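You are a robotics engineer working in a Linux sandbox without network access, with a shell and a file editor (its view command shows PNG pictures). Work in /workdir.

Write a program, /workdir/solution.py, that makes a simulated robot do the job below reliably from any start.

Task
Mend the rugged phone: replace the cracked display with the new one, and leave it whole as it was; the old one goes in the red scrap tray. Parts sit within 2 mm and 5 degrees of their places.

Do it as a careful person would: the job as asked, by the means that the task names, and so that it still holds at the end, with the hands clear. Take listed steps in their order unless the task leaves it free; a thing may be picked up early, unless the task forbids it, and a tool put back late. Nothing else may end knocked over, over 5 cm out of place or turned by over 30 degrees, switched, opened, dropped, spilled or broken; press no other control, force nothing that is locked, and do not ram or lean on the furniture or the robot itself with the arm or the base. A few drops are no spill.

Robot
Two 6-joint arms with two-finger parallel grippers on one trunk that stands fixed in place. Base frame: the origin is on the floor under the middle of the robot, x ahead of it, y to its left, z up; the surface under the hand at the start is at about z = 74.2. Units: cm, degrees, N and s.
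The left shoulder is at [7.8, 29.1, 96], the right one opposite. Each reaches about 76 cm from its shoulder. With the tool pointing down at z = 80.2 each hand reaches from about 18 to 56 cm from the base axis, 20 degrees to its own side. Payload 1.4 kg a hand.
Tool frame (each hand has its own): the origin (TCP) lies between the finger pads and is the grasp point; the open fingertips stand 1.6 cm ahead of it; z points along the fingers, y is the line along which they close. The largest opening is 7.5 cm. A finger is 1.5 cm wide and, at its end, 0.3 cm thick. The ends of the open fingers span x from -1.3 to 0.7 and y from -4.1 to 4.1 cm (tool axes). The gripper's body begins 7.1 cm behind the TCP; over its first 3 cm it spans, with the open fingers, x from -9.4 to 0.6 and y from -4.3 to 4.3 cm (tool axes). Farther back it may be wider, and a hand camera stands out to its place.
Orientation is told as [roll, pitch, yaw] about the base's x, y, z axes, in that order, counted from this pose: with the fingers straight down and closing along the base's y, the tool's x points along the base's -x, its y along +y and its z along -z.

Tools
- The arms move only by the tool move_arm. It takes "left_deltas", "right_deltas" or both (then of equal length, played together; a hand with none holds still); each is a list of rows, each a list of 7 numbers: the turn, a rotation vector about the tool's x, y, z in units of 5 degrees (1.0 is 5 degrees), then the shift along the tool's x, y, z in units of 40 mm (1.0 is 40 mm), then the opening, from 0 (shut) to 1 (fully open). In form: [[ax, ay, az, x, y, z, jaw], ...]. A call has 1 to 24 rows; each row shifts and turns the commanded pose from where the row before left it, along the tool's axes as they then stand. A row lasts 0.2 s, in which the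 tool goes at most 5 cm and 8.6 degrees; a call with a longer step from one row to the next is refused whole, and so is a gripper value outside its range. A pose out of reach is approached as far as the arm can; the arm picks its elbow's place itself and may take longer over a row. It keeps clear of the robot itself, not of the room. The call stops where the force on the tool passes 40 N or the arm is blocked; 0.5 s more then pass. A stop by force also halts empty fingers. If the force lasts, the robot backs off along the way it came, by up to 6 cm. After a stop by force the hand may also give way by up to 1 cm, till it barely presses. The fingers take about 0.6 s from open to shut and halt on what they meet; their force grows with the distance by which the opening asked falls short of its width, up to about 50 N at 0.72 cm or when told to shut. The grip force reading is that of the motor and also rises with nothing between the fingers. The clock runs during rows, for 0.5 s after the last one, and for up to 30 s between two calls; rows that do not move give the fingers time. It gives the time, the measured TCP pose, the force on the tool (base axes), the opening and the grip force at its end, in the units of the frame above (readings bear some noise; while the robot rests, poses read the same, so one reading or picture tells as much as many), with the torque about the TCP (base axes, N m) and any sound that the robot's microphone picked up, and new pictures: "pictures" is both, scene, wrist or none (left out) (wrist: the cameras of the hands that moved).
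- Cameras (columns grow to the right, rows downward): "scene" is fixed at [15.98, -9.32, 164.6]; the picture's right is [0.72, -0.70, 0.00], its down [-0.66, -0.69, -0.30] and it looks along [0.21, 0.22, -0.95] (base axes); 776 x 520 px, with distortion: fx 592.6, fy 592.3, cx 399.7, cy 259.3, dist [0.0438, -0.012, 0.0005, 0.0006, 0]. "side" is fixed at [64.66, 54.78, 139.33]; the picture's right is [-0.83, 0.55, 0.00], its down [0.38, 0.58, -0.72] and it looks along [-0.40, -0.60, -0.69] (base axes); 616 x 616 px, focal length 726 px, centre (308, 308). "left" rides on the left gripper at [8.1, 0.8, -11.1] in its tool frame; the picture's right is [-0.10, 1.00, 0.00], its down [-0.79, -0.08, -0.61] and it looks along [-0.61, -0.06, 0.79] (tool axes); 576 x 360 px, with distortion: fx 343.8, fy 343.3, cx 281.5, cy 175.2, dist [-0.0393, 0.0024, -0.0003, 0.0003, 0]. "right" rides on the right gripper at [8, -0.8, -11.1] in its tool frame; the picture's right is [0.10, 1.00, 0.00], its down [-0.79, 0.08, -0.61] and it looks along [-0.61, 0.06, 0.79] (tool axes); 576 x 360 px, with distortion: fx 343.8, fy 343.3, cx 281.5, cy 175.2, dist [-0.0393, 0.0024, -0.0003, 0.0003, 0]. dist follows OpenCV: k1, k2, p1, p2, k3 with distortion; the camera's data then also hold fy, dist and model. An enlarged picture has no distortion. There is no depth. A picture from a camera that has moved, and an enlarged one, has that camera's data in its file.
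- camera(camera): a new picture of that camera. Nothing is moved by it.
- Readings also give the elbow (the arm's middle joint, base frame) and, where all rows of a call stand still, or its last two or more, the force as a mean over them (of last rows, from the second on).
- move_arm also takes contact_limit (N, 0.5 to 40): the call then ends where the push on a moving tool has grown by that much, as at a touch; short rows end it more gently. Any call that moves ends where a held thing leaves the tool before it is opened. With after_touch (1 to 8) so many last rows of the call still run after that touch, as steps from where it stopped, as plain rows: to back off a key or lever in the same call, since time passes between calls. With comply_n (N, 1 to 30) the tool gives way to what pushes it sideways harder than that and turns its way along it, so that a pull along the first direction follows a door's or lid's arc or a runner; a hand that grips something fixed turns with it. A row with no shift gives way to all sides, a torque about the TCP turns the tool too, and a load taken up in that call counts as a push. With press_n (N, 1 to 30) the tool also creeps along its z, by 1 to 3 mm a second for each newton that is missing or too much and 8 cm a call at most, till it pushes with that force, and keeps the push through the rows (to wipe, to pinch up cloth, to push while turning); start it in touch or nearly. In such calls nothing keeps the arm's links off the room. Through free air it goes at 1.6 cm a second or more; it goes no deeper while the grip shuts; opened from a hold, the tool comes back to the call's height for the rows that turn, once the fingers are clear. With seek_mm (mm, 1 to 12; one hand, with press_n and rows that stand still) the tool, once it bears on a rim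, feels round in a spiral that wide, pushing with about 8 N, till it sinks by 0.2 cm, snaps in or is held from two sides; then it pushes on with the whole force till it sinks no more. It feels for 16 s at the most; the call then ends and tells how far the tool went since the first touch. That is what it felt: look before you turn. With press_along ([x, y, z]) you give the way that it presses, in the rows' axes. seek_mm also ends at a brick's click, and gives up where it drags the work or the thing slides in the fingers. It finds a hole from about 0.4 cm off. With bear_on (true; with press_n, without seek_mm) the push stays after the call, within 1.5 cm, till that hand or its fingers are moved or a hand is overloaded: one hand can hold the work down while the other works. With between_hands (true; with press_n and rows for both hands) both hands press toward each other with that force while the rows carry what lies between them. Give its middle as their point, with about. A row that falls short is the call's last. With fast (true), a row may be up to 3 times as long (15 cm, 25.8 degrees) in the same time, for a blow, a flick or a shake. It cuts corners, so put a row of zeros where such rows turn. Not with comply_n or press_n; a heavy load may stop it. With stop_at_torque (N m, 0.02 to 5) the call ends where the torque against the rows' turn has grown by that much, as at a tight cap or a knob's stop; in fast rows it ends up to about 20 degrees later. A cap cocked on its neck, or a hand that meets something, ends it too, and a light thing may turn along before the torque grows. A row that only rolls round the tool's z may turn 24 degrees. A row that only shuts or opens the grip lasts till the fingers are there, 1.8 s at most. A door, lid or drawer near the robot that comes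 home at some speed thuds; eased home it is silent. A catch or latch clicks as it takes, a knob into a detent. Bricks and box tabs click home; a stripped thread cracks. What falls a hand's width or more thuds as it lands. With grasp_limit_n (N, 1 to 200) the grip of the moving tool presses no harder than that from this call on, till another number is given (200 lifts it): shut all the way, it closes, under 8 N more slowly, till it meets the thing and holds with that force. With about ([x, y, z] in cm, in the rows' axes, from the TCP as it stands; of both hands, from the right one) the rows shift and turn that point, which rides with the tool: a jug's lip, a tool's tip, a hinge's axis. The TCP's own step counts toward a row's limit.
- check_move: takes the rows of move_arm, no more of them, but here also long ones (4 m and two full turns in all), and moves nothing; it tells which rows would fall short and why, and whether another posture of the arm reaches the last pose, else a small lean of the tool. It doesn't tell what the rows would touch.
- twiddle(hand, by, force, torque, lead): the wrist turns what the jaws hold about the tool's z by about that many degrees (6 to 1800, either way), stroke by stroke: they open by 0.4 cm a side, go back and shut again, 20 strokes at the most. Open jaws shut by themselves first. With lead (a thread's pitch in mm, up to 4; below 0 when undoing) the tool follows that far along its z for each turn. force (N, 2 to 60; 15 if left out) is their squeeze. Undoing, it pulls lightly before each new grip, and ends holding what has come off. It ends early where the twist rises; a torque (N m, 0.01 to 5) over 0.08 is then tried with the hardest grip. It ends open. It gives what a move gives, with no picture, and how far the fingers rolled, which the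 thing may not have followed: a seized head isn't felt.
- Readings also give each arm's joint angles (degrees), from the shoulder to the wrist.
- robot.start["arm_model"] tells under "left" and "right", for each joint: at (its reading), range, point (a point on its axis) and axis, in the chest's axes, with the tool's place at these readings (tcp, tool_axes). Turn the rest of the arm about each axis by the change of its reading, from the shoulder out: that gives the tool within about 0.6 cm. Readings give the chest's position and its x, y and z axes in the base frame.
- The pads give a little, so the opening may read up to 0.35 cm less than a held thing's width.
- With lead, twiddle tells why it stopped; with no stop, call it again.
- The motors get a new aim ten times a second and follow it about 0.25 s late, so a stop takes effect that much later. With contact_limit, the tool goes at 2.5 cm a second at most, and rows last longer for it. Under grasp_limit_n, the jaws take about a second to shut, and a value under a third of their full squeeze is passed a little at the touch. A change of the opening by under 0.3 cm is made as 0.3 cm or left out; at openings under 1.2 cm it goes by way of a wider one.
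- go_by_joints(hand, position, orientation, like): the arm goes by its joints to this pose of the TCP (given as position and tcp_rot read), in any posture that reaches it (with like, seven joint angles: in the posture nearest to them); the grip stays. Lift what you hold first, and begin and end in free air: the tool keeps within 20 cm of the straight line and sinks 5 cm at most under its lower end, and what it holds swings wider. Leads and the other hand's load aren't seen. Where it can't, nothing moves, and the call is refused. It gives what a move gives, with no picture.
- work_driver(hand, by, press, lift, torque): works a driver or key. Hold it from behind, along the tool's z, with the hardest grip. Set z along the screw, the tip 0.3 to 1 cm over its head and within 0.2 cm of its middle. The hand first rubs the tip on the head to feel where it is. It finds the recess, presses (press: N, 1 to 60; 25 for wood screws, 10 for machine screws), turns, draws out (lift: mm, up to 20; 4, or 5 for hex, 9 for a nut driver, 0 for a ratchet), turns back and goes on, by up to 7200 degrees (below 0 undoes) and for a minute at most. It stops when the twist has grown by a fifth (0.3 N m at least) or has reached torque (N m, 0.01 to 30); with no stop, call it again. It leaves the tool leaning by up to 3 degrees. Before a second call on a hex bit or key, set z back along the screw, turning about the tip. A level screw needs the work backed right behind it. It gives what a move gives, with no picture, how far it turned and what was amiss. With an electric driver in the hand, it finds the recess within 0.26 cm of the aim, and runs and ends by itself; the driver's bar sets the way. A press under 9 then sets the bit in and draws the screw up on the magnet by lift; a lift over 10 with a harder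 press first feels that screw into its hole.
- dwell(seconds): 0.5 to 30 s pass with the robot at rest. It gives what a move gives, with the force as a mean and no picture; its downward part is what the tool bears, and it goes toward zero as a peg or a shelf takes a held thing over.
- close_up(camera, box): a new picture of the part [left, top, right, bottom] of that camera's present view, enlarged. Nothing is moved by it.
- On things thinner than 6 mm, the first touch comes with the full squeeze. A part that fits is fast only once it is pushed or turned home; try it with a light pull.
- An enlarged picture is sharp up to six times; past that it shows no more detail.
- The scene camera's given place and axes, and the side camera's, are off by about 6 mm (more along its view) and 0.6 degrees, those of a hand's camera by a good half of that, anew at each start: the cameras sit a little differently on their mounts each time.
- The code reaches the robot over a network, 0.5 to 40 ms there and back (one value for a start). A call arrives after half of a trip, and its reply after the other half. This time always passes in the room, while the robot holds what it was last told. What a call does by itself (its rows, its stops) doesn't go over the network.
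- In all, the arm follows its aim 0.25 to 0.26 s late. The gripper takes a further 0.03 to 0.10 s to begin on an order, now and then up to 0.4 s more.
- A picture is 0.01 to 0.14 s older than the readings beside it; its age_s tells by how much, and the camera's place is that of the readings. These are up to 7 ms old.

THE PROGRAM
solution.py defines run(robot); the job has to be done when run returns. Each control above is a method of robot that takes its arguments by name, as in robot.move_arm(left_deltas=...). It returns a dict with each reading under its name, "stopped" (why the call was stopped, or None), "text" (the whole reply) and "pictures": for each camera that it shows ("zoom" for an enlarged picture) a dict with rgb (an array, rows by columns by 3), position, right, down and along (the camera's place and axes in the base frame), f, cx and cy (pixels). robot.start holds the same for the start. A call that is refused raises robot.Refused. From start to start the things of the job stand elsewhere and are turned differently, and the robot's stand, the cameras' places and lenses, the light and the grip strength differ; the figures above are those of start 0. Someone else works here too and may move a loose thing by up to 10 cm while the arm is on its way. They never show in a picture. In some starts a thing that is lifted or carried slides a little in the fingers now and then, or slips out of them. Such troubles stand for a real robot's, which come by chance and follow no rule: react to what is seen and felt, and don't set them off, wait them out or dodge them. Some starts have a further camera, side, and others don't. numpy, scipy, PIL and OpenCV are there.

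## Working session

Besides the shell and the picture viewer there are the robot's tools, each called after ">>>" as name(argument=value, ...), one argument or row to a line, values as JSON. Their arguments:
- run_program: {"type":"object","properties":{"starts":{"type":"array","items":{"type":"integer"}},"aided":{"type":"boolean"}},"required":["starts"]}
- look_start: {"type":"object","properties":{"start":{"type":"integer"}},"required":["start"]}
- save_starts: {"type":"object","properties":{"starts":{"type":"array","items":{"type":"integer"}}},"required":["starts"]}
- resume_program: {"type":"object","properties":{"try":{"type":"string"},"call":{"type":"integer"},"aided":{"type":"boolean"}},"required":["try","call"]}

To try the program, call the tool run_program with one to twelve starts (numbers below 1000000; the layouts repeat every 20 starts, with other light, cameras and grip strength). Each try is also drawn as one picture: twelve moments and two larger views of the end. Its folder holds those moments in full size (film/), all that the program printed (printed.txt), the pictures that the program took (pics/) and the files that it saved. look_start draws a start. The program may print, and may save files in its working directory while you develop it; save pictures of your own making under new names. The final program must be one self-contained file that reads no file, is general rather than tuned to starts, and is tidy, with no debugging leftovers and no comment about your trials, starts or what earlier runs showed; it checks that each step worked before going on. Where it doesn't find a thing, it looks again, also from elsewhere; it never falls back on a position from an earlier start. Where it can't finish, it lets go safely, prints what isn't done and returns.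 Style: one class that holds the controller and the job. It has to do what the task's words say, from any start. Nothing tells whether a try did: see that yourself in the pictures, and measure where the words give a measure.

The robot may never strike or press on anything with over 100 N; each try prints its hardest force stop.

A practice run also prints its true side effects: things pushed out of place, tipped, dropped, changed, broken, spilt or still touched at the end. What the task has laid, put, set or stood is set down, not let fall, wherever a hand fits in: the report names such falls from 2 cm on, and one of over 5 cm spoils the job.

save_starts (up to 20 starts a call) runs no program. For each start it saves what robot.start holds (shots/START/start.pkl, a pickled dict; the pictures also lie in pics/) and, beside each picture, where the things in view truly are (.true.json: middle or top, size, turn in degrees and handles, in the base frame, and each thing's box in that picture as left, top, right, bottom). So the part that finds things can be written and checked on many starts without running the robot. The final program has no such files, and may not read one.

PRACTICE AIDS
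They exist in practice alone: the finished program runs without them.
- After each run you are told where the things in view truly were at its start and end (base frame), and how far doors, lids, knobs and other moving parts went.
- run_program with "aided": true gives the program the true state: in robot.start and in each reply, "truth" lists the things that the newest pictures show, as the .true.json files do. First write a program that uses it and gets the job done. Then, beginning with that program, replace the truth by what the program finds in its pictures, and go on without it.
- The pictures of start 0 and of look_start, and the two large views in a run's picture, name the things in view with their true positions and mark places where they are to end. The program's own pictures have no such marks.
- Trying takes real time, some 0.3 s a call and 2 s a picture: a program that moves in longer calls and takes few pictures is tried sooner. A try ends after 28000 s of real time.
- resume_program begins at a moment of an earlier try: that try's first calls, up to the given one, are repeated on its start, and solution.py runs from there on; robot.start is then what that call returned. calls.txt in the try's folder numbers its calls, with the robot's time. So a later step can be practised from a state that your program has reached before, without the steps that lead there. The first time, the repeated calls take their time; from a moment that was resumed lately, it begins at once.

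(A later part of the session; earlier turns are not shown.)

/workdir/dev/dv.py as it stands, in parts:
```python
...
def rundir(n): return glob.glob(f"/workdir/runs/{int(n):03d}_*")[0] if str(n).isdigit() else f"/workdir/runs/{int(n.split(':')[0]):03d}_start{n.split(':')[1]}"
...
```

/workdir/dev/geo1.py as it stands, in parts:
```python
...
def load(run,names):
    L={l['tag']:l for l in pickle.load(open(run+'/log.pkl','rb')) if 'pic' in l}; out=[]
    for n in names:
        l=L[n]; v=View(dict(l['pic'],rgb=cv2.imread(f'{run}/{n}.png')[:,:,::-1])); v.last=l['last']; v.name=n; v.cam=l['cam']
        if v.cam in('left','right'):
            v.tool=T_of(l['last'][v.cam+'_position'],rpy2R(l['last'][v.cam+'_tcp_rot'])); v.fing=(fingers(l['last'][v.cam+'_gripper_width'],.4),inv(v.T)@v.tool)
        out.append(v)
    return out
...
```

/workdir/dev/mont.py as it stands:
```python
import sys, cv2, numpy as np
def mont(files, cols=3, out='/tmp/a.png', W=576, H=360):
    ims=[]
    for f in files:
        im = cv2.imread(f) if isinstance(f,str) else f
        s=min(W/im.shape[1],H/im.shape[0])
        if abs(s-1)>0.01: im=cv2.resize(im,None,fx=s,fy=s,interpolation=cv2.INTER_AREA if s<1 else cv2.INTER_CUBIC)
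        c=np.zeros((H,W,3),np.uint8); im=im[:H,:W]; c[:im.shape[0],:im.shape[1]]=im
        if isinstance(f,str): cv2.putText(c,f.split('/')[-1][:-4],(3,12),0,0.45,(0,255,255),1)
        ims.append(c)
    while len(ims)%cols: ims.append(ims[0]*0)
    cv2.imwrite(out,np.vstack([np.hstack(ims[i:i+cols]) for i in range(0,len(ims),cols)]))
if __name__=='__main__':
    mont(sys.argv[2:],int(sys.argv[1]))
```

```bash
cd /workdir; cat dev/harness.py; cat dev/mk.sh; cat dev/dv.py; cat dev/r.py; cat dev/ed.py
```

```text
# ---- development harness
import pickle, os, time as _time, traceback
np.set_printoptions(precision=2,suppress=True,linewidth=170)
class Proxy:
    def __init__(s,robot,n0=0): s._r=robot; s.n=n0; s.start=robot.start; s.Refused=robot.Refused; s.log=[]; s.pic=None
    def __getattr__(s,k):
        f=getattr(s._r,k)
        def g(**kw):
            s.n+=1; r=f(**kw)
            if k in('camera','close_up'):
                p=r['pictures']['zoom' if k=='close_up' else kw['camera']]; cv2.imwrite(f'v{s.n:04d}.png',p['rgb'][:,:,::-1]); s.pic=(s.n,kw['camera'],{a:b for a,b in p.items() if a!='rgb'})
            elif k!='check_move':
                s.log.append(dict(n=s.n,kw=kw,rep={a:b for a,b in r.items() if a not in('pictures','truth','text')}))
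                if 'heard' in r['text']: note('HEARD',r['text'].split('heard:')[1].strip()[:60])
                if r['stopped']: note('STOPPED',r['stopped'])
                if 'out of reach' in r['text']: note('REACH',r['text'].split('out of reach')[1][20:170])
            elif 'would fall short' in r['text']: note('CHECK',r['text'][:200].replace('\n',' '))
            return r
        return g
_track=track; TRACKS=[]; PROXY=[]; LOG=open('dev.txt','w')
def note(*a): print(f'[{PROXY[0].n}]',*a,file=LOG,flush=True)
def strip(scene): return {k:dict(on=v['on'],pose=v['pose'],w=None) for k,v in scene.items()}
def track(view,scene,names,spreads,search=0):
    before=strip(scene); r=_track(view,scene,names,spreads,search); m=PROXY[1]
    TRACKS.append(dict(looks={k:[i for i,l in enumerate(THINGS[k]['looks']) if l is t['shape']] for k,t in m.things.items()},astray=set(m.astray),pic=PROXY[0].pic,before=before,after=strip(scene),names=names,spreads=spreads,search=search,r=r,w={h:m.opening(h) for h in m.arm}))
    note('   see',view['camera'][0],names[0][:7],f's{search:g}',f'{r:.2f}',*[f"{k[:5]}{gap(inv(before[k]['pose'])@scene[k]['pose'],np.eye(4))}" for k in spreads if k!='body' and spreads[k][0]>.01]); return r
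def snapshot(m):
    pickle.dump({k:v for k,v in m.__dict__.items() if k not in('robot','reply','arm','steps')},open(f'state{m.robot.n:04d}.pkl','wb'))
def wrap(name,after=None):
    f=getattr(Mender,name)
    def g(m,*a,**k):
        n=m.robot.n
        try: r=f(m,*a,**k)
        except RuntimeError as e:
            if not hasattr(e,'told'): note('TROUBLE in',name,e); e.told=1
            raise
        if after:
            s=after(m,r,*a)
            if s: note(' ',name,s)
        return r
    setattr(Mender,name,g)
def xyh(T): return np.array([*T[:3,3],heading(T)])
wrap('grasp',lambda m,r,h,n,G:f"{n} w={m.opening(h)} lean {np.degrees(np.arcsin(G[0,2])):.0f} held {gap(G@m.things[n]['pose'],np.eye(4))}")
wrap('grip',lambda m,r,h,o,*a:f'w={m.opening(h)}' if o==0 else '')
wrap('lay',lambda m,r,h,n,T:f'{n} {xyh(T)} -> {xyh(m.where(n))}')
wrap('seek',lambda m,r,h,n,*a:f'{n} {xyh(m.where(n))} tilt {Rotation.from_matrix(m.where(n)[:3,:3]).as_euler("xyz",degrees=True)[:2]}')
wrap('drag',lambda m,r,h,n:n)
wrap('lose',lambda m,r,n:f'{n} {xyh(m.where(n))}')
wrap('calibrate',lambda m,r,h:f'{h} {m.in_camera[h][:3,3]}')
wrap('hold_down',lambda m,r,w:f"tip {apply(inv(m.where('body'))@m.tool('right'),[0,0,1.6])} want {apply(inv(m.where('body'))@w[2],[0,0,1.6])} F {m.reply['right_ft_force']}")
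wrap('lower',lambda m,r,h,z:' '.join(f'{n} {m.off_seat(n)}' for n in m.on(h)))
wrap('sits',lambda m,r,n:f'{n} {r} {m.off_seat(n)}')
wrap('align',lambda m,r,n,s:f"{n} {s} -> {m.off_seat(n)[:2]-m.slant('left')[:2]*(m.off_seat(n)[2]-PARTS[n]['entry']+.1)}")
wrap('press',lambda m,r,n,f:f"{n} {n in m.snapped} {m.off_seat(n)}")
wrap('measure_hold',lambda m,r,n:f"{n} {gap(m.things[n]['pose'],np.eye(4))[:3]}")
wrap('plan_pull',lambda m,r,n:f"{n} at {r[0][0,3]:.1f} lean {np.degrees(np.arcsin(r[0][0,2])):.0f} hold {apply(inv(m.where('body'))@r[1][2],[0,0,1.6])[0]:.1f} strength {m.strength(m.posture('right',r[1][2])):.1f} q {m.posture('right',r[1][2]).round()} apart {clearance(extents(r[1][2],hand_pieces('right',0)),extents(m.where(n)@r[0],hand_pieces('left',6.5))):.1f}")
for _n in('command','glide','see_phone','expect','find_room','pull_off','check_seat','fit','park','take','mount','remove'): wrap(_n)
_persist=Mender.persist
def persist(m,step,*a):
    snapshot(m); note('=====',step.__name__ if step.__name__!='g' else '',*a,f't={m.reply["time_s"]:.0f}'); n=m.robot.n
    if STOP and STOP(step,a,m): raise SystemExit
    r=_persist(m,step,*a); print(n,*a,'ok' if r else 'FAILED',m.attempt or '',end='; '); return r
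Mender.persist=persist; STOP=None
def begin(robot,state=None,n0=0):
    if state: n0=int(state[-8:-4])
    p=Proxy(robot,n0); m=Mender(p); PROXY[:]=[p,m]
    if state:
        m.__dict__.update(pickle.load(open('/workdir/runs/'+state,'rb')))
        for k,t in m.things.items(): t['shape']=THINGS[k]['looks'][:2][-1 if t['on']=='body' else 0]
    return m
def finish(m): pickle.dump(dict(calls=m.robot.log,tracks=TRACKS),open('log.pkl','wb'))
def run(robot,state=None,first=None):
    m=begin(robot,state)
    if first:
        steps=m.steps(); i=[k for k,s in enumerate(steps) if first in s[0]][0]; m.steps=lambda:steps[i:]
    try: m.mend()
    except SystemExit: pass
    finally: finish(m); print('calls',m.robot.n,'t',m.reply['time_s'])
#!/bin/bash
# mk.sh [RUN:START CALL first-step-text]
cd /workdir; cat dev/p1.py dev/p2.py dev/harness.py > solution.py
if [ -n "$1" ]; then d=$(printf %03d ${1%:*})_start${1#*:}; ls runs/$d/state$(printf %04d $2).pkl; printf "_run=run\ndef run(robot): _run(robot,'$d/state%04d.pkl','$3')\n" $2 >> solution.py; fi
python3 -m py_compile solution.py; date
import sys,glob; sys.path.insert(0,'/workdir/dev')
exec(open('/workdir/dev/p1.py').read()); exec(open('/workdir/dev/p2.py').read())
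import pickle
from mont import mont
np.set_printoptions(precision=2,suppress=True,linewidth=170)
def drawfit(view,scene,names,z=1):
    S=visible_edges(view,scene,names); M,q=find_edges(view,S,3)
    im=cv2.resize((255*(view['rgb'][:,:,::-1]/255)**.7).astype(np.uint8),None,fx=z,fy=z,interpolation=cv2.INTER_CUBIC)
    for i,u in enumerate(S['uv']):
        good=q[i]>.4 and abs((M[i]-u)@S['normal'][i])<1.3
        cv2.circle(im,tuple(np.round(((u+.5)*z-.5)*16).astype(int)),16,(0,255,0) if good else (255,0,255) if q[i]>.4 else (0,0,255),-1,cv2.LINE_AA,4)
    return im
def rundir(n): return glob.glob(f"/workdir/runs/{int(n):03d}_*")[0] if str(n).isdigit() else f"/workdir/runs/{int(n.split(':')[0]):03d}_start{n.split(':')[1]}"
def tracks(n): return pickle.load(open(rundir(n)+'/log.pkl','rb'))['tracks']
def loadview(n,t):
    k,cam,p=t['pic']; return make_view(dict(p,rgb=cv2.imread(f'{rundir(n)}/v{k:04d}.png')[:,:,::-1].copy()))
def dress(t,key='after'):
    sc={k:dict(on=v['on'],pose=v['pose'].copy()) for k,v in t[key].items()}
    for k,v in sc.items():
        if k in THINGS: v['shape']=THINGS[k]['looks'][t['looks'][k][0]] if t.get('looks',{}).get(k) else THINGS[k]['looks'][:2][-1 if v['on']=='body' else 0]
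        elif k in('left','right'): v['shape']=hand_shape(k,t['w'][k],.15 if v['on']=='camera' else .6)
    for k,v in sc.items():
        if k in PARTS and (v['on']==t['pic'][1] or k in t.get('astray',())) and k not in t['names']: v['shape']=[dict(s,material=FINGER) for s in v['shape']]
    return sc
def show(n,calls,z=1,cols=3):
    T=tracks(n); ims=[]
    for c in calls:
        ts=[t for t in T if t['pic'][0]==c]
        if not ts: ims.append(f'{rundir(n)}/v{c:04d}.png'); continue
        names=list(dict.fromkeys(sum([list(t['names']) for t in ts],[])))
        last=ts[-1] if not ts[-1].get('astray') else max([t for t in ts if t['names']==ts[-1]['names']],key=lambda t:t['r'])
        im=drawfit(loadview(n,last),dress(last),names,z); cv2.putText(im,str(c),(3,12),0,.45,(0,255,255),1); ims.append(im)
    mont(ims,cols,W=576*z,H=360*z)
if __name__=='__main__':
    show(sys.argv[1],[int(c) for c in sys.argv[4:]],int(sys.argv[2]),int(sys.argv[3]))
def oldview(run,name):
    l=[l for l in pickle.load(open(run+'/log.pkl','rb')) if l['tag']==name][0]
    v=make_view(dict(l['pic'],rgb=cv2.imread(f'{run}/{name}.png')[:,:,::-1].copy())); h=l['cam']
    P=pose(l['last'][h+'_position'],turn(*l['last'][h+'_tcp_rot'])@DOWN)
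    return v,P,l['cal'],l['last'][h+'_gripper_width']

def redo(n,calls,z=2,cols=2,k=0):
    T=tracks(n); ims=[]
    for c in calls:
        t=[t for t in T if t['pic'][0]==c][k]; v=loadview(n,t); sc=dress(t,'before'); r=track(v,sc,t['names'],t['spreads'],t['search'])
        print(c,round(r,2),*[(a,gap(inv(PARTS[a]['seat'])@sc[a]['pose'],np.eye(4))) for a in t['spreads'] if a in PARTS and sc[a]['on']=='body'])
        im=drawfit(v,sc,t['names'],z); cv2.putText(im,str(c),(3,12),0,.45,(0,255,255),1); ims.append(im)
    mont(ims,cols,W=576*z,H=360*z)
def mender(run,call):
    class R:
        start=pickle.load(open('/workdir/shots/0/start.pkl','rb'))
        def check_move(s,**k): return dict(text='ok')
    m=Mender(R()); m.__dict__.update(pickle.load(open(rundir(run)+f'/state{call:04d}.pkl','rb')))
    for k,t in m.things.items(): t['shape']=THINGS[k]['looks'][:2][-1 if t['on']=='body' else 0]
    return m
def freemap(m):
    pts=np.dstack([GRID,np.full(GRID.shape[:2],BENCH)]); g=m.ground(pts,0)>BENCH
    im=np.zeros(m.free.shape+(3,),np.uint8); im[m.free]=(90,160,90); im[g,2]=255
    im=cv2.resize(im[::-1,::-1],None,fx=1.5,fy=1.5,interpolation=0)
    for x in range(20,68,10): cv2.putText(im,str(x),(0,int((68-x)*7.5)),0,.4,(255,255,255),1)
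    for y in range(-40,56,10): cv2.putText(im,str(y),(int((56-y)*7.5),415),0,.4,(255,255,255),1)
    return im
import sys,pickle,glob,numpy as np
np.set_printoptions(precision=2,suppress=True,linewidth=200)
a=sys.argv[1].split(':'); d=glob.glob(f'/workdir/runs/{int(a[0]):03d}_start'+(a[1] if a[1:] else '*'))[0]
L=pickle.load(open(d+'/log.pkl','rb'))['calls']
for l in L:
    if int(sys.argv[2])<=l['n']<=int(sys.argv[3]):
        r=l['rep']; kw=l['kw']; k=[x for x in kw if x.endswith('deltas')]
        s=''
        for x in k: a=np.array(kw[x]); s+=f"{x[0]}{len(a)} sum{a[:,:6].sum(0)*[5,5,5,4,4,4]}"
        print(l['n'],r['time_s'],s or list(kw),r['stopped'] or '')
        for h in (sys.argv[4:] or ['left','right']): print('     ',h[0],r[h+'_position'],r[h+'_tcp_rot'],'F',r[h+'_ft_force'],'w',r[h+'_gripper_width'],r[h+'_gripper_force'])
class Ed:
    def __init__(s,p): s.p='/workdir/dev/'+p; s.s=open(s.p).read()
    def __call__(s,a,b):
        assert s.s.count(a)==1,(a,s.s.count(a)); s.s=s.s.replace(a,b); open(s.p,'w').write(s.s)
    def fn(s,name,new,indent='    '):
        import re
        m=re.search(rf'^{indent}def {name}\(.*?(?=^{indent}def |^{indent}# ---|^def |^# ---|^class |^[A-Z]|\Z)',s.s,re.S|re.M); assert m,name
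        tail=m.group(0)[len(m.group(0).rstrip('\n')):]
        s.s=s.s[:m.start()]+(new.strip('\n')+tail if new else '')+s.s[m.end():]; open(s.p,'w').write(s.s)
```

>>> run_program(
  starts=[60,72,62,71],
)

```text
start 60: the program ran to its end; ended at 724 s after 624 calls; force stops 0; side effects: none; picture: runs/049_start60/film.png
truly, at the start (base frame, cm): rugged phone body middle [38.0, 9.5, 76.3], turned -90.0 degrees; new display middle [38.8, 24.8, 75.5], turned -80.0 degrees; phone bezel middle [38.0, 9.5, 77.0], turned -90.0 degrees; orange bumper middle [44.6, 9.5, 77.1], turned -90.0 degrees; grey bumper middle [31.3, 9.5, 77.1], turned -90.0 degrees; cracked display middle [38.0, 9.5, 76.8], turned -90.0 degrees; scrap top [38.0, -13.0, 74.6], turned -90.0 degrees; screen rest middle [38.8, 24.8, 74.7], turned -83.0 degrees; red scrap tray middle [38.0, -13.0, 75.4], turned -90.0 degrees; purple cloth middle [36.8, -38.2, 75.5], its own corners [[40.0, -31.5, 74.2], [33.8, -36.9, 74.1], [31.2, -48.6, 74.1], [47.6, -37.1, 74.1]], 25% lying open; leaflet middle [64.9, 5.1, 87.5], turned -99.0 degrees
truly, at the end (base frame, cm): rugged phone body middle [38.0, 9.5, 76.3], turned -90.0 degrees; new display middle [37.9, 9.5, 76.8], turned -90.0 degrees; display bracket middle [44.0, 9.5, 76.9], turned -90.0 degrees; phone bezel middle [38.0, 9.5, 77.0], turned -90.0 degrees; orange bumper middle [44.6, 9.5, 77.1], turned -89.0 degrees; grey bumper middle [31.3, 9.5, 77.1], turned -90.0 degrees; cracked display middle [38.4, -13.3, 74.8], turned -90.0 degrees; scrap top [38.0, -13.0, 74.6], turned -90.0 degrees; purple cloth middle [36.8, -38.2, 75.5], its own corners [[40.0, -31.5, 74.2], [33.8, -36.9, 74.1], [31.2, -48.6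, 74.1], [47.6, -37.1, 74.1]], 25% lying open; screen rest middle [38.8, 24.8, 74.7], turned -83.0 degrees; red scrap tray middle [38.0, -13.0, 75.4], turned -90.0 degrees
0 ok ; 6 ok ; 10 right ok ; 16 left ok ; 23 ok ; 27 grey bumper ok ; 77 orange bumper ok ; Trouble: stopped in row 8 (left hand): the held thing left the tool; the commanded pose is now the measured one.
134 bezel ok 1; 218 near bracket ok ; 244 far bracket ok ; 271 cracked display ok ; 306 new display ok ; 356 far bracket ok ; 413 near bracket ok ; 483 bezel ok ; 544 orange bumper ok ; 578 grey bumper ok ; 619 ok ; The phone is mended.
calls 624 t 724.1

start 72: the program ran to its end; ended at 74 s after 67 calls; force stops 0; side effects: none; picture: runs/049_start72/film.png
truly, at the start (base frame, cm): rugged phone body middle [48.0, 14.5, 76.3], turned -90.0 degrees; new display middle [35.9, 26.8, 75.5], turned -120.0 degrees; phone bezel middle [48.0, 14.5, 77.0], turned -90.0 degrees; orange bumper middle [54.6, 14.5, 77.1], turned -90.0 degrees; grey bumper middle [41.3, 14.5, 77.1], turned -90.0 degrees; cracked display middle [48.0, 14.5, 76.8], turned -90.0 degrees; scrap top [48.0, -8.0, 74.6], turned -90.0 degrees; screen rest middle [35.9, 26.8, 74.7], turned -123.0 degrees; red scrap tray middle [48.0, -8.0, 75.4], turned -90.0 degrees; purple cloth middle [46.8, -33.2, 75.5], its own corners [[50.0, -26.5, 74.2], [43.8, -31.9, 74.1], [41.2, -43.6, 74.1], [57.6, -32.1, 74.1]], 25% lying open
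truly, at the end (base frame, cm): rugged phone body middle [48.0, 14.5, 76.3], turned -90.0 degrees; new display middle [35.9, 26.8, 75.5], turned -120.0 degrees; phone bezel middle [48.0, 14.5, 77.0], turned -90.0 degrees; orange bumper middle [54.6, 14.5, 77.1], turned -90.0 degrees; grey bumper middle [41.3, 14.5, 77.1], turned -90.0 degrees; cracked display middle [48.0, 14.5, 76.8], turned -90.0 degrees; scrap top [48.0, -8.0, 74.6], turned -90.0 degrees; screen rest middle [35.9, 26.8, 74.7], turned -123.0 degrees; purple cloth middle [46.8, -33.2, 75.5], its own corners [[50.0, -26.5, 74.2], [43.8, -31.9, 74.1], [41.2, -43.6, 74.1], [57.6, -32.1, 74.1]], 25% lying open; red scrap tray middle [48.0, -8.0, 75.4], turned -90.0 degrees
0 ok ; 6 ok ; Trouble: the right fingers do not show clearly.
Trouble: the right fingers do not show clearly.
Trouble: the right fingers do not show clearly.
Trouble: the right fingers do not show clearly.
Trouble: the right fingers do not show clearly.
Trouble: the right fingers do not show clearly.
Trouble: the right fingers do not show clearly.
Trouble: the right fingers do not show clearly.
Trouble: the right fingers do not show clearly.
10 right FAILED 8; 62 ok ; Not done: set up the right camera, set up the left camera, find room for the bezel, take off the grey bumper, take off the orange bumper, take off the bezel, take off the near bracket, take off the far bracket, lay the cracked display in the tray, fit the new display, fit the far bracket, fit the near bracket, fit the bezel, fit the orange bumper, fit the grey bumper.
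calls 67 t 73.6

start 62: the program ran to its end; ended at 685 s after 472 calls; force stops 0; side effects: none; picture: runs/049_start62/film.png
truly, at the start (base frame, cm): rugged phone body middle [43.0, -0.5, 76.3], turned -90.0 degrees; new display middle [41.8, 19.1, 75.5], turned -70.0 degrees; phone bezel middle [43.0, -0.5, 77.0], turned -90.0 degrees; orange bumper middle [49.6, -0.5, 77.1], turned -90.0 degrees; grey bumper middle [36.4, -0.5, 77.1], turned -90.0 degrees; cracked display middle [43.0, -0.5, 76.8], turned -90.0 degrees; scrap top [43.0, -23.0, 74.6], turned -90.0 degrees; red scrap tray middle [43.0, -23.0, 75.4], turned -90.0 degrees; purple cloth middle [41.8, -48.2, 75.5], its own corners [[45.0, -41.5, 74.2], [38.7, -46.9, 74.1], [36.2, -58.6, 74.1], [52.6, -47.1, 74.1]], 25% lying open
truly, at the end (base frame, cm): rugged phone body middle [43.0, -0.5, 76.3], turned -90.0 degrees; new display middle [41.8, 19.1, 75.5], turned -70.0 degrees; display bracket middle [33.8, 10.2, 74.4], turned -90.0 degrees; display bracket middle [38.1, 9.5, 74.4], turned -90.0 degrees; phone bezel middle [43.6, -10.3, 74.5], turned -90.0 degrees; orange bumper middle [47.4, 10.1, 74.9], turned -90.0 degrees; grey bumper middle [43.1, 10.1, 74.9], turned -87.0 degrees; cracked display middle [42.9, -5.1, 75.7], turned -90.0 degrees; scrap top [43.0, -23.0, 74.6], turned -90.0 degrees; purple cloth middle [41.8, -48.2, 75.5], its own corners [[45.0, -41.5, 74.2], [38.7, -46.9, 74.1], [36.2, -58.6, 74.1], [52.6, -47.1, 74.1]], 25% lying open; red scrap tray middle [43.0, -23.0, 75.4], turned -90.0 degrees; screen rest middle [41.8, 19.1, 74.7], turned -73.0 degrees
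0 ok ; 6 ok ; 10 right ok ; 16 left ok ; 24 ok ; 28 grey bumper ok ; 78 orange bumper ok ; 137 bezel ok ; 189 near bracket ok ; 220 far bracket ok ; Trouble: stopped in row 4 (right hand): the held thing left the tool; the commanded pose is now the measured one.
Trouble: the cracked display was not where it had been.
Trouble: the fingers had no room beside the cracked display.
Trouble: the fingers had no room beside the cracked display.
Trouble: the fingers had no room beside the cracked display.
Trouble: the fingers had no room beside the cracked display.
Trouble: the fingers had no room beside the cracked display.
Trouble: the fingers had no room beside the cracked display.
Trouble: the fingers had no room beside the cracked display.
252 cracked display FAILED 8; 467 ok ; Not done: lay the cracked display in the tray, fit the new display, fit the far bracket, fit the near bracket, fit the bezel, fit the orange bumper, fit the grey bumper.
calls 472 t 685.2

start 71: the program ran to its end; ended at 800 s after 699 calls; force stops 0; side effects: none; picture: runs/049_start71/film.png
truly, at the start (base frame, cm): rugged phone body middle [43.0, 9.5, 76.3], turned -90.0 degrees; new display middle [51.0, 28.5, 75.5], turned -51.0 degrees; phone bezel middle [43.0, 9.5, 77.0], turned -90.0 degrees; orange bumper middle [49.6, 9.5, 77.1], turned -90.0 degrees; grey bumper middle [36.3, 9.5, 77.1], turned -90.0 degrees; cracked display middle [43.0, 9.5, 76.8], turned -90.0 degrees; scrap top [43.0, -13.0, 74.6], turned -90.0 degrees; red scrap tray middle [43.0, -13.0, 75.4], turned -90.0 degrees; screen rest middle [51.0, 28.5, 74.7], turned -54.0 degrees; leaflet middle [66.0, -3.3, 87.5], turned -97.0 degrees; purple cloth middle [41.8, -38.2, 75.5],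 its own corners [[45.0, -31.5, 74.2], [38.8, -36.9, 74.1], [36.2, -48.6, 74.1], [52.6, -37.1, 74.1]], 25% lying open
truly, at the end (base frame, cm): rugged phone body middle [43.0, 9.5, 76.3], turned -90.0 degrees; new display middle [43.0, 9.5, 76.8], turned -90.0 degrees; display bracket middle [49.0, 9.5, 76.9], turned -90.0 degrees; display bracket middle [37.0, 9.5, 76.9], turned -90.0 degrees; phone bezel middle [43.0, 9.5, 77.0], turned -90.0 degrees; orange bumper middle [49.7, 9.5, 77.1], turned -90.0 degrees; grey bumper middle [36.4, 9.5, 77.1], turned -90.0 degrees; cracked display middle [42.7, -13.3, 74.8], turned -90.0 degrees; scrap top [43.0, -13.0, 74.6], turned -90.0 degrees; purple cloth middle [41.8, -38.2, 75.5], its own corners [[45.0, -31.5, 74.2], [38.8, -36.9, 74.1], [36.2, -48.6, 74.1], [52.6, -37.1, 74.1]], 25% lying open; screen rest middle [51.0, 28.5, 74.7], turned -54.0 degrees; red scrap tray middle [43.0, -13.0, 75.4], turned -90.0 degrees
0 ok ; 6 ok ; 10 right ok ; 16 left ok ; 23 ok ; 27 grey bumper ok ; 77 orange bumper ok ; 130 bezel ok ; 185 near bracket ok ; 214 far bracket ok ; 247 cracked display ok ; 285 new display ok ; 329 far bracket ok ; Trouble: the near bracket was not where it had been.
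417 near bracket ok 1; 578 bezel ok ; 620 orange bumper ok ; 658 grey bumper ok ; 694 ok ; The phone is mended.
calls 699 t 799.8
```

```bash
cd /workdir; grep -v '^\[[0-9]*\]    see' runs/049_start60/dev.txt | sed -n 20,60p; echo; cat runs/049_start72/dev.txt | head -30; echo; sed -n '/cracked display t=/,$p' runs/049_start62/dev.txt | head -90
```

```text
[59] HEARD pop
[60]   hold_down tip [-0.78  1.17  3.28] want [-0.54  0.98  2.95] F [-3.7, -5.1, 6.4]
[77]   lay grey bumper [33.6  -2.6  74.2   0.25] -> [33.58 -2.47 74.35 -0.13]
[77] =====  orange bumper t=118
[81] CHECK right hand would fall short: row 2 (row 2: the arm would meet the robot's body; short by 4.0 cm and 6.0 degrees; another posture of the arm reaches the last pose)
[82]   plan_pull orange bumper at 0.0 lean 1 hold 3.4 strength 9.0 q [ 44.  45. 128. -49.  65. -98.] apart 2.7
[83]   grip w=0.08
[110]   grip w=6.57
[110]   grasp orange bumper w=6.57 lean 1 held [ 0.07  0.    0.2  -0.04 -0.07  0.  ]
[116]   hold_down tip [3.72 0.94 2.93] want [3.39 0.47 2.95] F [0.0, 0.6, 6.9]
[117] HEARD pop
[134]   lay orange bumper [28.2  19.   74.2   0.25] -> [27.69 19.18 74.06  0.49]
[134] =====  bezel t=207
[140] CHECK right hand would fall short: row 2, 3, 4 (row 2: the arm would meet the robot's body; short by 3.1 cm and 10.0 degrees; no clear posture reaches the last pose from here; it does with the tool turned b
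[140]   plan_pull bezel at 6.0 lean 0 hold -0.4 strength 13.0 q [ 68.  47. 118. -33. 125. -57.] apart 3.8
[141]   grip w=0.08
[164]   grip w=5.97
[164]   grasp bezel w=5.97 lean 0 held [-0.    0.    0.02 -0.23 -0.01 -0.  ]
[169] CHECK right hand would fall short: row 8 (row 8: the arm would meet the robot's body; short by 0.3 cm and 1.0 degrees; no clear posture reaches the last pose from here; it does with the tool turned by [-11.
[171]   hold_down tip [-0.38  0.72  2.75] want [-0.4   0.42  2.95] F [0.8, 0.9, 7.5]
[172] HEARD pop
[181] STOPPED stopped in row 8 (left hand): the held thing left the tool; the commanded pose is now the measured one
[183] TROUBLE in command stopped in row 8 (left hand): the held thing left the tool; the commanded pose is now the measured one
[184]   lose bezel [35.39 18.55 75.77  0.9 ]
[190]   seek bezel [36.11 15.46 74.74  5.6 ] tilt [-7.6   1.11]
[205]   grip w=5.93
[205]   grasp bezel w=5.93 lean 0 held [-0.17  0.   -0.07  0.73  0.06 -0.  ]
[218]   lay bezel [33.6  32.2  74.2   0.25] -> [33.24 32.16 74.19  1.07]
[218] =====  near bracket t=325
[232]   grip w=4.29
[232]   grasp near bracket w=4.29 lean 0 held [ 0.04 -0.    0.06  0.08 -0.15 -0.  ]
[244]   lay near bracket [23.4  19.   74.2   0.25] -> [22.67 19.19 74.11  0.11]
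[244] =====  far bracket t=351
[258]   grip w=4.29
[258]   grasp far bracket w=4.29 lean 0 held [ 0.08  0.    0.03  0.04 -0.11 -0.  ]
[271]   lay far bracket [43.8  32.2  74.2   0.25] -> [43.5  32.02 74.13  0.85]
[271] ===== scrap cracked display t=380
[290]   grip w=4.9
[290]   grasp cracked display w=4.9 lean 5 held [-0.1   0.   -0.11 -0.48 -0.04 -0.  ]
[303]   lay cracked display [ 38.3  -15.38  74.26   0.49] -> [ 38.18 -15.62  74.3    0.24]
[306] =====  new display t=422

[0] ===== find_phone t=0
[6]    see s fixture s1.5 0.88 fixtu[ 0.16  0.11 -0.83 -0.24 -0.05 -0.61]
[6]   seek fixture [49.3  13.28 74.2  -0.61] tilt [0. 0.]
[6] ===== find_others t=6
[8]    see s tray s1.5 0.93 tray[ 1.1  -0.67 -2.7  -1.74  2.64 -1.27]
[8]   seek tray [49.28 -9.16 74.2  -1.23] tilt [0. 0.]
[10]    see s new dis s1.5 0.98 new d[ 0.03  0.36 -0.83 -0.64 -0.14 -0.61]
[10]   seek new display [ 37.45  25.55  75.3  -30.61] tilt [0. 0.]
[10] ===== get_ready right t=6
[14] TROUBLE in calibrate the right fingers do not show clearly
[20] TROUBLE in calibrate the right fingers do not show clearly
[26] TROUBLE in calibrate the right fingers do not show clearly
[32] TROUBLE in calibrate the right fingers do not show clearly
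[38] TROUBLE in calibrate the right fingers do not show clearly
[44] TROUBLE in calibrate the right fingers do not show clearly
[50] TROUBLE in calibrate the right fingers do not show clearly
[56] TROUBLE in calibrate the right fingers do not show clearly
[62] TROUBLE in calibrate the right fingers do not show clearly
[62] ===== withdraw t=65

[252] ===== scrap cracked display t=343
[258]    see r fixture s2 0.91 slack[ 0.23  0.57 -0.15 -0.32 -0.47  3.5 ] crack[ 0.03  0.05  0.01 -0.03 -0.13  0.17]
[258]    see r cracked s0 0.90
[260]    see r fixture s0.6 0.92 slack[-0.03  0.15 -0.02 -0.39  0.27 -0.04] crack[-0.01  0.02  0.    0.02 -0.07  0.31]
[260]    see r cracked s0 0.82
[269]    see r fixture s0 0.91 slack[-0.08  0.03 -0.12 -0.09 -0.12  0.08] crack[ 0.    0.01  0.    0.04 -0.05  0.09]
[269]    see r cracked s0 0.77
[271]   grip w=4.9
[271]   grasp cracked display w=4.9 lean 0 held [ 0.08 -0.   -0.08  0.39  0.25  0.  ]
[272] STOPPED stopped in row 4 (right hand): the held thing left the tool; the commanded pose is now the measured one
[274] TROUBLE in command stopped in row 4 (right hand): the held thing left the tool; the commanded pose is now the measured one
[276]   lose cracked display [43.49 -0.46 76.75  0.21]
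[281]    see s cracked s1.5 0.97 crack[ 0.08 -0.12 -0.15  0.86  0.4  -0.24]
[281]   seek cracked display [43.33 -0.8  76.82 -0.25] tilt [0.86 0.4 ]
[285]    see r fixture s2 0.97 slack[ 1.1   1.65 -0.22 -5.33 -3.38 -3.49]
[285]    see r cracked s2 0.85 crack[ 0.02 -0.08 -0.05 -6.53 -0.89 -1.59]
[287]    see r fixture s0.6 0.97 slack[-0.07  0.29 -0.36  0.03  0.12  0.47]
[287]    see r cracked s0.6 0.93 crack[ 0.01 -0.02 -0.02  1.1  -0.39 -0.25]
[296]    see r fixture s0 0.96 slack[ 0.04 -0.08  0.22  0.02  0.31  0.07]
[296]    see r cracked s0 0.82 crack[-0.01  0.02  0.    0.4   0.17  0.07]
[296]    see r cracked s0 0.82 crack[-0.01  0.02  0.    0.4   0.17  0.07]
[296]    see r cracked s0 0.69 crack[-0.02  0.05  0.07 -0.12  0.8  -0.36]
[302]   grip w=0.03
[308]    see r fixture s0 0.93 slack[ 0.01 -0.07 -0.05  0.1  -0.   -0.04]
[308]    see r cracked s0 0.54 crack[ 0.1  -0.49  0.05  1.01  0.24 -0.81]
[308]    see r cracked s0 0.54 crack[ 0.1  -0.49  0.05  1.01  0.24 -0.81]
[308]    see r cracked s0 0.61 crack[ 0.14 -0.5   0.06  0.77  0.34 -0.84]
[311]   grip w=0.42
[314]    see r fixture s0 0.89 slack[ 0.03  0.25 -0.03  1.05 -0.24 -0.27]
[314]    see r cracked s0 0.52 crack[-0.15  0.02 -0.03  0.57 -1.86  1.78]
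[314]    see r cracked s0 0.41 crack[-0.14  0.01 -0.03  0.55 -1.9   1.51]
[314]    see r cracked s0 0.41 crack[-0.14  0.01 -0.03  0.55 -1.9   1.51]
[314]   lose cracked display [43.47 -1.38 76.75 -2.84]
[314] TROUBLE in expect the cracked display was not where it had been
[321]    see s cracked s1.5 0.71 crack[ 0.13  0.63 -1.38  1.96  1.88  2.8 ]
[321]    see s cracked s1.5 0.90 crack[ 0.02  0.36 -0.96  9.99  3.11  6.36]
[321]   seek cracked display [43.01 -5.16 75.63 -0.19] tilt [33.98 -0.36]
[325]    see r fixture s2 0.96 slack[ 0.73  0.78  0.18 -2.51 -4.08 -6.35]
[325]    see r cracked s2 0.90 crack[ 0.36  0.07 -0.83 -0.46 -1.85 -0.09]
[327]    see r fixture s0.6 0.83 slack[ 0.05  0.54 -0.19 -0.45 -0.3   0.07]
[327]    see r cracked s0.6 0.82 crack[0.13 0.03 0.2  0.1  2.05 0.05]
[327]    see r cracked s0.6 0.82 crack[0.13 0.03 0.2  0.1  2.05 0.05]
[327]    see r cracked s0.6 0.87 crack[0.14 0.03 0.22 0.16 2.42 0.06]
[329]   grip w=0.06
[335]   drag cracked display
[335] TROUBLE in grasp the fingers had no room beside the cracked display
[342]    see s cracked s1.5 0.63 crack[ 0.2   0.48 -1.56  1.77  1.4   2.69]
[342]    see s cracked s1.5 0.89 crack[ 0.01  0.37 -0.9   9.52  3.23  6.23]
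[342]   seek cracked display [43.02 -5.19 75.6  -0.39] tilt [33.52 -0.16]
[347]    see r fixture s2 0.96 slack[ 0.79  0.91  0.24 -2.5  -4.01 -6.27]
[347]    see r cracked s2 0.91 crack[ 0.29  0.1  -0.83 -1.06 -4.08 -0.56]
[349]    see r fixture s0.6 0.82 slack[ 0.03  0.45 -0.29 -0.79 -0.43  0.09]
[349]    see r cracked s0.6 0.88 crack[0.22 0.   0.28 0.67 4.35 0.63]
[351]   grip w=0.08
[357]   drag cracked display
[357] TROUBLE in grasp the fingers had no room beside the cracked display
[364]    see s cracked s1.5 0.88 crack[ 0.02  0.36 -0.86  9.38  3.23  6.4 ]
[364]   seek cracked display [43.04 -5.21 75.6  -0.19] tilt [33.38 -0.24]
[369]    see r fixture s2 0.97 slack[ 0.74  0.83  0.19 -2.56 -4.09 -6.16]
[369]    see r cracked s2 0.91 crack[ 0.32  0.09 -0.86 -1.01 -4.08 -0.69]
[371]    see r fixture s0.6 0.81 slack[ 0.05  0.51 -0.25 -0.67 -0.24 -0.11]
[371]    see r cracked s0.6 0.98 crack[0.19 0.01 0.3  0.49 4.39 0.49]
[373]   grip w=0.0
[379]   drag cracked display
[379] TROUBLE in grasp the fingers had no room beside the cracked display
[386]    see s cracked s1.5 0.63 crack[-0.49  1.24  0.72  5.43  5.56  5.26]
[386]    see s cracked s1.5 0.82 crack[-0.22  0.78 -0.08 10.81  4.12  6.05]
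[386]    see s cracked s1.5 0.77 crack[-0.33  0.92  0.22 10.22  5.17  5.41]
[386]    see s cracked s1.5 0.63 crack[-0.49  1.24  0.72  5.43  5.56  5.26]
[386]    see s cracked s1.5 0.82 crack[-0.22  0.78 -0.08 10.81  4.12  6.05]
[386]    see s cracked s1.5 0.77 crack[-0.33  0.92  0.22 10.22  5.17  5.41]
[386]    see s cracked s1.5 0.33 crack[-0.25  0.49 -0.55  3.81  3.87 -0.97]
[386]    see s cracked s1.5 0.48 crack[-0.09  1.43 -0.89 11.72  3.06 -0.32]
[386]    see s cracked s1.5 0.65 crack[ 0.1   1.59 -1.48  8.97  2.66 -2.83]
[386]    see s cracked s1.5 0.29 crack[-0.36  0.35 -0.98  5.46  5.23 -5.11]
[386]    see s cracked s1.5 0.30 crack[-0.37  0.23 -1.    3.62  5.39 -6.1 ]
[386]    see s cracked s1.5 0.26 crack[-0.6   0.14 -0.21  3.26  6.84 -4.67]
[386]    see s cracked s1.5 0.52 crack[-0.    0.4  -0.73  2.41  2.81  3.22]
[386]    see s cracked s1.5 0.81 crack[-0.23  0.81 -0.03  8.84  4.24  5.97]
[386]    see s cracked s1.5 0.77 crack[-0.36  0.98  0.33  8.34  5.53  5.15]
[386]   seek cracked display [42.93 -5.34 75.89 -1.07] tilt [28.91  1.37]
[391]    see r fixture s2 0.97 slack[ 0.82  1.06  0.2  -2.78 -3.91 -5.86]
[391]    see r cracked s2 0.92 crack[ 0.17 -0.16 -0.17  2.55 -4.91 -0.11]
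[393]    see r fixture s0.6 0.93 slack[ 0.04  0.46 -0.4  -0.5   0.11 -0.17]
[393]    see r cracked s0.6 0.83 crack[ 0.35  0.41 -0.74  4.17  2.65 -0.15]
[393]    see r cracked s0.6 0.83 crack[ 0.35  0.41 -0.74  4.17  2.65 -0.15]
[393]    see r cracked s0.6 0.66 crack[ 0.35  0.41 -0.74  2.23  2.48 -0.1 ]
[393]    see r cracked s0.6 0.80 crack[ 0.4   0.52 -0.63 11.53 -0.67 -0.08]
[393]    see r cracked s0.6 0.80 crack[ 0.4   0.52 -0.63 11.53 -0.67 -0.08]
[393]    see r cracked s0.6 0.55 crack[ 0.23  0.45 -0.32 -0.52 -0.58 -0.12]
```

```bash
cd /workdir; rm -f /tmp/a.png; ls runs/049_start72/*.png; python3 - <<'E'
import sys; sys.path.insert(0,'dev')
from mont import mont
import glob
f=sorted(glob.glob('runs/049_start72/v*.png'))[-9:]
mont(f[:6],3,W=576,H=360)
E
```

```text
runs/049_start72/film.png
runs/049_start72/v0005.png
runs/049_start72/v0006.png
runs/049_start72/v0007.png
runs/049_start72/v0008.png
runs/049_start72/v0009.png
runs/049_start72/v0010.png
runs/049_start72/v0014.png
runs/049_start72/v0020.png
runs/049_start72/v0026.png
runs/049_start72/v0032.png
runs/049_start72/v0038.png
runs/049_start72/v0044.png
runs/049_start72/v0050.png
runs/049_start72/v0056.png
runs/049_start72/v0062.png
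```

View /tmp/a.png

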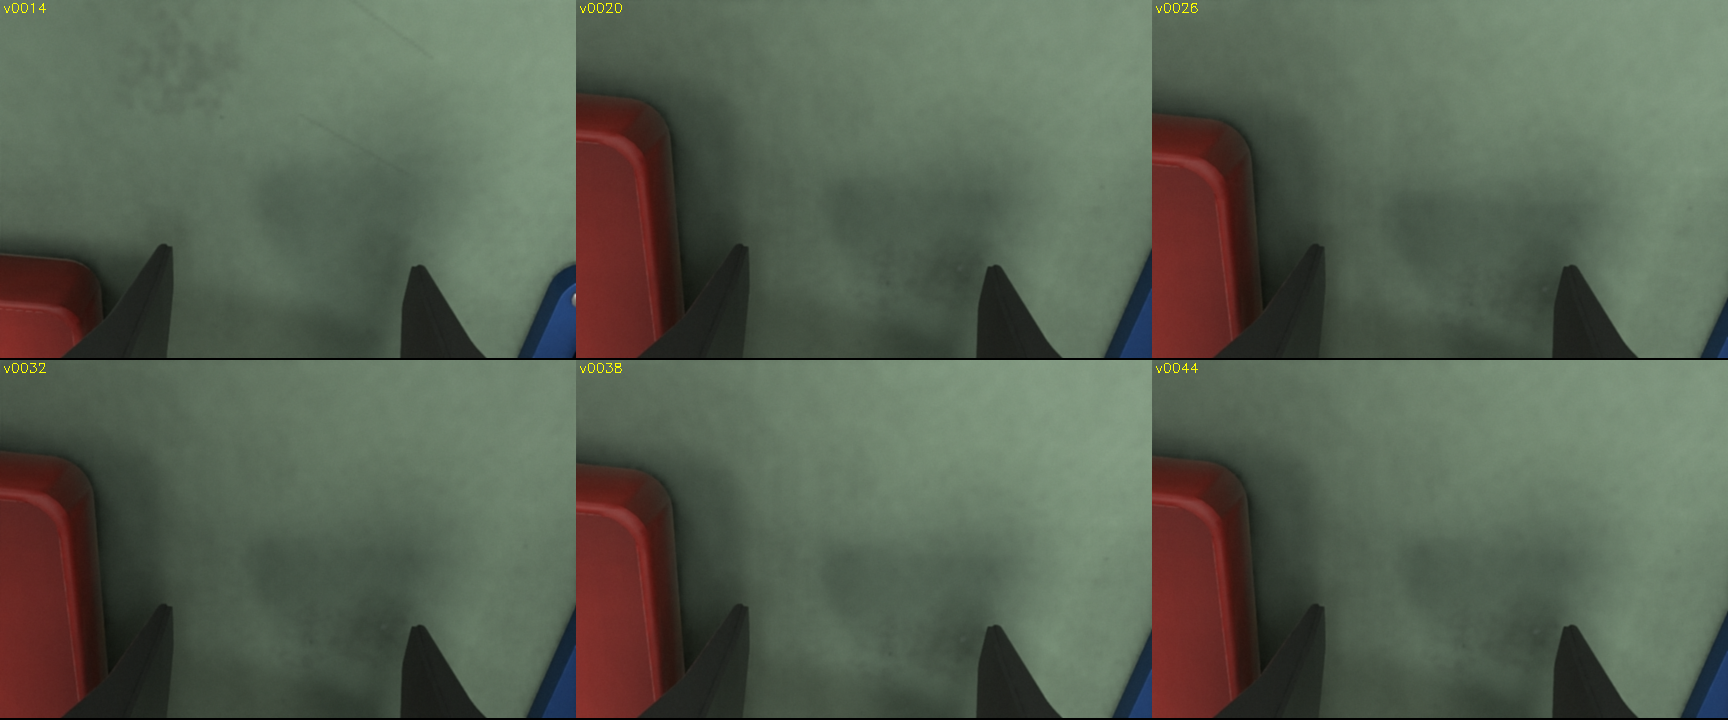

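```bash
cd /workdir; cat > /tmp/t.py <<'E'
import sys; sys.path.insert(0,'/workdir/dev')
from dv import *
import json
d=rundir('49:72'); L=pickle.load(open(d+'/log.pkl','rb'))['calls']
print([ (l['n'],l['rep']['right_gripper_width']) for l in L][:8])
import os; print(os.listdir(d+'/pics')[:40])
E
python3 /tmp/t.py; grep calibrate runs/04[2-9]*/dev.txt | grep -v TROUBLE
```

```text
[(1, 7.5), (2, 7.5), (3, 7.5), (4, 7.5), (11, 7.5), (12, 7.5), (13, 5.2), (15, 5.2)]
['011_zoom.png', '007_zoom.json', '000_scene.png', '044_zoom.png', '010_scene.png', '023_zoom.png', '000_left.json', '065_zoom.json', '006_scene.png', '000_left.png', '000_scene.json', '051_zoom.json', '011_zoom.json', '007_zoom.png', '051_zoom.png', '065_zoom.png', '009_zoom.png', '030_zoom.json', '037_zoom.png', '044_zoom.json', '000_right.png', '016_zoom.json', '058_zoom.json', '037_zoom.json', '016_zoom.png', '006_scene.json', '023_zoom.json', '030_zoom.png', '072_zoom.json', '008_scene.png', '010_scene.json', '058_zoom.png', '000_side.json', '008_scene.json', '072_zoom.png', '009_zoom.json', '000_right.json', '000_side.png']
runs/042_start33/dev.txt:[14]   calibrate right [-0.22 -0.62 13.68]
runs/042_start33/dev.txt:[21]   calibrate left [-0.11 -0.58 12.98]
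runs/042_start42/dev.txt:[14]   calibrate right [ 0.31 -0.39 13.57]
runs/042_start42/dev.txt:[20]   calibrate left [ 0.16 -0.73 14.17]
runs/042_start51/dev.txt:[14]   calibrate right [-0.22 -0.22 13.73]
runs/042_start51/dev.txt:[20]   calibrate left [ 0.16 -0.18 13.75]
runs/042_start52/dev.txt:[14]   calibrate right [ 0.21 -0.4  13.7 ]
runs/042_start52/dev.txt:[21]   calibrate left [-0.01 -0.26 13.9 ]
runs/047_start60/dev.txt:[14]   calibrate right [-0.18 -0.33 14.35]
runs/047_start60/dev.txt:[20]   calibrate left [-0.09 -0.14 13.46]
runs/047_start62/dev.txt:[14]   calibrate right [-0.13 -0.05 13.69]
runs/047_start62/dev.txt:[20]   calibrate left [-0.08  0.03 13.11]
runs/047_start71/dev.txt:[14]   calibrate right [-0.04 -0.34 13.58]
runs/047_start71/dev.txt:[20]   calibrate left [-0.01 -0.1  13.73]
runs/047_start72/dev.txt:[14]   calibrate right [ 0.01 -0.18 12.95]
runs/047_start72/dev.txt:[21]   calibrate left [ 0.39 -0.22 13.99]
runs/049_start60/dev.txt:[14]   calibrate right [-0.18 -0.33 14.35]
runs/049_start60/dev.txt:[20]   calibrate left [-0.09 -0.14 13.46]
runs/049_start62/dev.txt:[14]   calibrate right [-0.13 -0.05 13.69]
runs/049_start62/dev.txt:[20]   calibrate left [-0.08  0.04 13.11]
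runs/049_start71/dev.txt:[14]   calibrate right [-0.04 -0.34 13.58]
runs/049_start71/dev.txt:[20]   calibrate left [-0.01 -0.1  13.73]
```

```bash
cd /workdir; cat > dev/calt.py <<'E'
import sys; sys.path.insert(0,'/workdir/dev')
from dv import *
import json
def calview(run,k):
    d=rundir(run); L=pickle.load(open(d+'/log.pkl','rb'))['calls']; r=[l for l in L if l['n']<k][-1]['rep']
    im=cv2.imread(f'{d}/v{k:04d}.png')
    for f in glob.glob(d+'/pics/*zoom.png'):
        if int(f.split('/')[-1][:3])<k+15 and np.array_equal(cv2.imread(f),im): break
    j=json.load(open(f[:-3]+'json')); return j,im,r
if __name__=='__main__':
    j,im,r=calview('49:72',14); print(j)
    j,im,r=calview('47:72',14); print(j)
    mont([rundir('47:72')+'/v0014.png',rundir('49:72')+'/v0014.png'],2,W=576,H=360)
E
rm -f /tmp/a.png; python3 dev/calt.py; diff <(sed -n '/def calibrate/,/def holds/p' dev/p2_047.py) <(sed -n '/def calibrate/,/def holds/p' dev/p2.py); diff dev/p1_047.py dev/p1.py | head -150
```

```text
{'position': [30.14, 1.57, 90.17], 'right': [-0.0954, 0.9954, 0.0045], 'down': [0.7926, 0.0733, 0.6054], 'along': [0.6023, 0.0614, -0.7959], 'f': 636.8, 'cx': 290.9, 'cy': 330.6, 'age_s': 0.047}
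{'position': [30.18, 1.53, 90.14], 'right': [-0.097, 0.9953, 0.0045], 'down': [0.7941, 0.0746, 0.6032], 'along': [0.6, 0.0622, -0.7975], 'f': 636.8, 'cx': 290.9, 'cy': 330.6, 'age_s': 0.046}
69c69
<     return np.degrees(np.arctan2(T[1, 0], T[0, 0]))
---
>     return np.degrees(np.arctan2(-T[0, 1], T[1, 1]))
255,256c255,256
< def display_shape(seated=False):
<     """In the phone, its polished sides mirror the dark rails."""
---
> def display_shape(dark=0):
>     """Its polished sides may mirror something dark, up to so far from its middle."""
261c261
<     return shape + [block('glass', span(4.95), span(2.505), (0, .45), edges=False)] * seated
---
>     return shape + [block('glass', span(dark), span(2.505), (0, .45), .1, edges=dark > 5)] * bool(dark)
361d360
<     rays = np.c_[(uv - view['centre']) / view['f'], np.ones(len(uv))].astype(np.float32)
363c362
<     for name, node in scene.items():
---
>     for name in [name for name, node in scene.items() if node.get('shape')]:
365c364,367
<         for solid in node.get('shape', ()):
---
>         outline = pixels(view, apply(T, np.concatenate([solid['corners'] for solid in scene[name]['shape']])))
>         near = np.flatnonzero(((uv > outline.min(0)) & (uv < outline.max(0))).all(1))
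>         rays = np.c_[(uv[near] - view['centre']) / view['f'], np.ones(len(near))].astype(np.float32)
>         for solid in scene[name]['shape'] if len(near) else ():
370,371c372,373
<             hit = (0 < enter) & (enter < leave) & (enter < depth - 1e-3)
<             depth[hit], material[hit] = enter[hit], solid['material']
---
>             hit = (0 < enter) & (enter < leave) & (enter < depth[near] - 1e-3)
>             depth[near[hit]], material[near[hit]] = enter[hit], solid['material']
553a556,559
> def grown(mask, by):
>     return cv2.dilate(mask.astype(np.uint8), np.ones((2 * round(by / CELL) + 1,) * 2)) > 0
> 
> 
555,561c561,567
<     """The tones of a picture on a level plane of the bench, relative to the mat's, and where they can be seen."""
<     points = apply(placed(scene, 'bench'), np.dstack([GRID, np.full(GRID.shape[:2], height)]))
<     uv = pixels(view, points)
<     clear = ((uv > 3) & (uv < view['size'] - 4)).all(-1)[::3, ::3]
<     clear[clear] = cast(view, scene, uv[::3, ::3][clear])[0] >= 1e3
<     clear = cv2.erode(clear.astype(np.uint8), np.ones((3, 3)))
<     clear = cv2.resize(clear, uv.shape[1::-1], interpolation=cv2.INTER_NEAREST) > 0
---
>     """The tones of a picture on a level plane of the bench, relative to the mat's, and the materials
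>     that the scene would show there. What is out of the picture counts as hidden by a finger."""
>     uv = pixels(view, apply(placed(scene, 'bench'), np.dstack([GRID, np.full(GRID.shape[:2], height)])))
>     inside = ((uv > 3) & (uv < view['size'] - 4)).all(-1)
>     known = np.full(inside.shape, FINGER)
>     known[inside] = cast(view, scene, uv[inside])[1]
>     known[grown(known == FINGER, .6)] = FINGER
564c570
<     greenish = clear & (np.linalg.norm(tint - TONE[MAT, 1:], axis=-1) < .2) & (rgb[..., 1] > 50)
---
>     greenish = (known == MAT) & (np.linalg.norm(tint - TONE[MAT, 1:], axis=-1) < .2) & (rgb[..., 1] > 50)
566c572
<         return tones(rgb), clear & False
---
>         return tones(rgb), np.full(inside.shape, FINGER)
570c576
<     return tones(rgb * np.array(MATERIALS['mat'][0]) / np.median(rgb[mat], axis=0)), clear
---
>     return tones(rgb * np.array(MATERIALS['mat'][0]) / np.median(rgb[mat], axis=0)), known
591,592c597,601
< def best_places(template, tone, clear):
<     """The few places and headings, best first, at which the bench looks like the template."""
---
> def best_places(template, tone, known):
>     """The few places and headings, best first, at which the bench looks like the template
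>     rather than like what is known to be there, and like what is known all around."""
>     expected = np.max([grown(known == m, .2) * resemblance(tone, {MAT: SHADE, GLASS: BLACK}.get(m, m))
>                        for m in np.unique(known)], axis=0)
594c603,604
<     looks = {m: np.where(clear, resemblance(tone, m), .3).astype(np.float32) for m in materials}
---
>     looks = {m: expected if m == MAT else resemblance(tone, m) * (1 - .8 * expected) for m in materials}
>     looks = {m: np.where(known == FINGER, .3, look).astype(np.float32) for m, look in looks.items()}
605c615
<     while score.max() > .2 and len(found) < 3:
---
>     while score.max() > .12 and len(found) < 4:
607,608c617,618
<         found.append((*GRID[cell], yaws[best[cell]], score[cell]))
<         score[np.linalg.norm(GRID - GRID[cell], axis=-1) < 2 + middle * CELL / 2] = 0
---
>         found.append((*GRID[cell], yaws[best[cell]]))
>         score[np.linalg.norm(GRID - GRID[cell], axis=-1) < 1 + middle * CELL / 4] = 0
```

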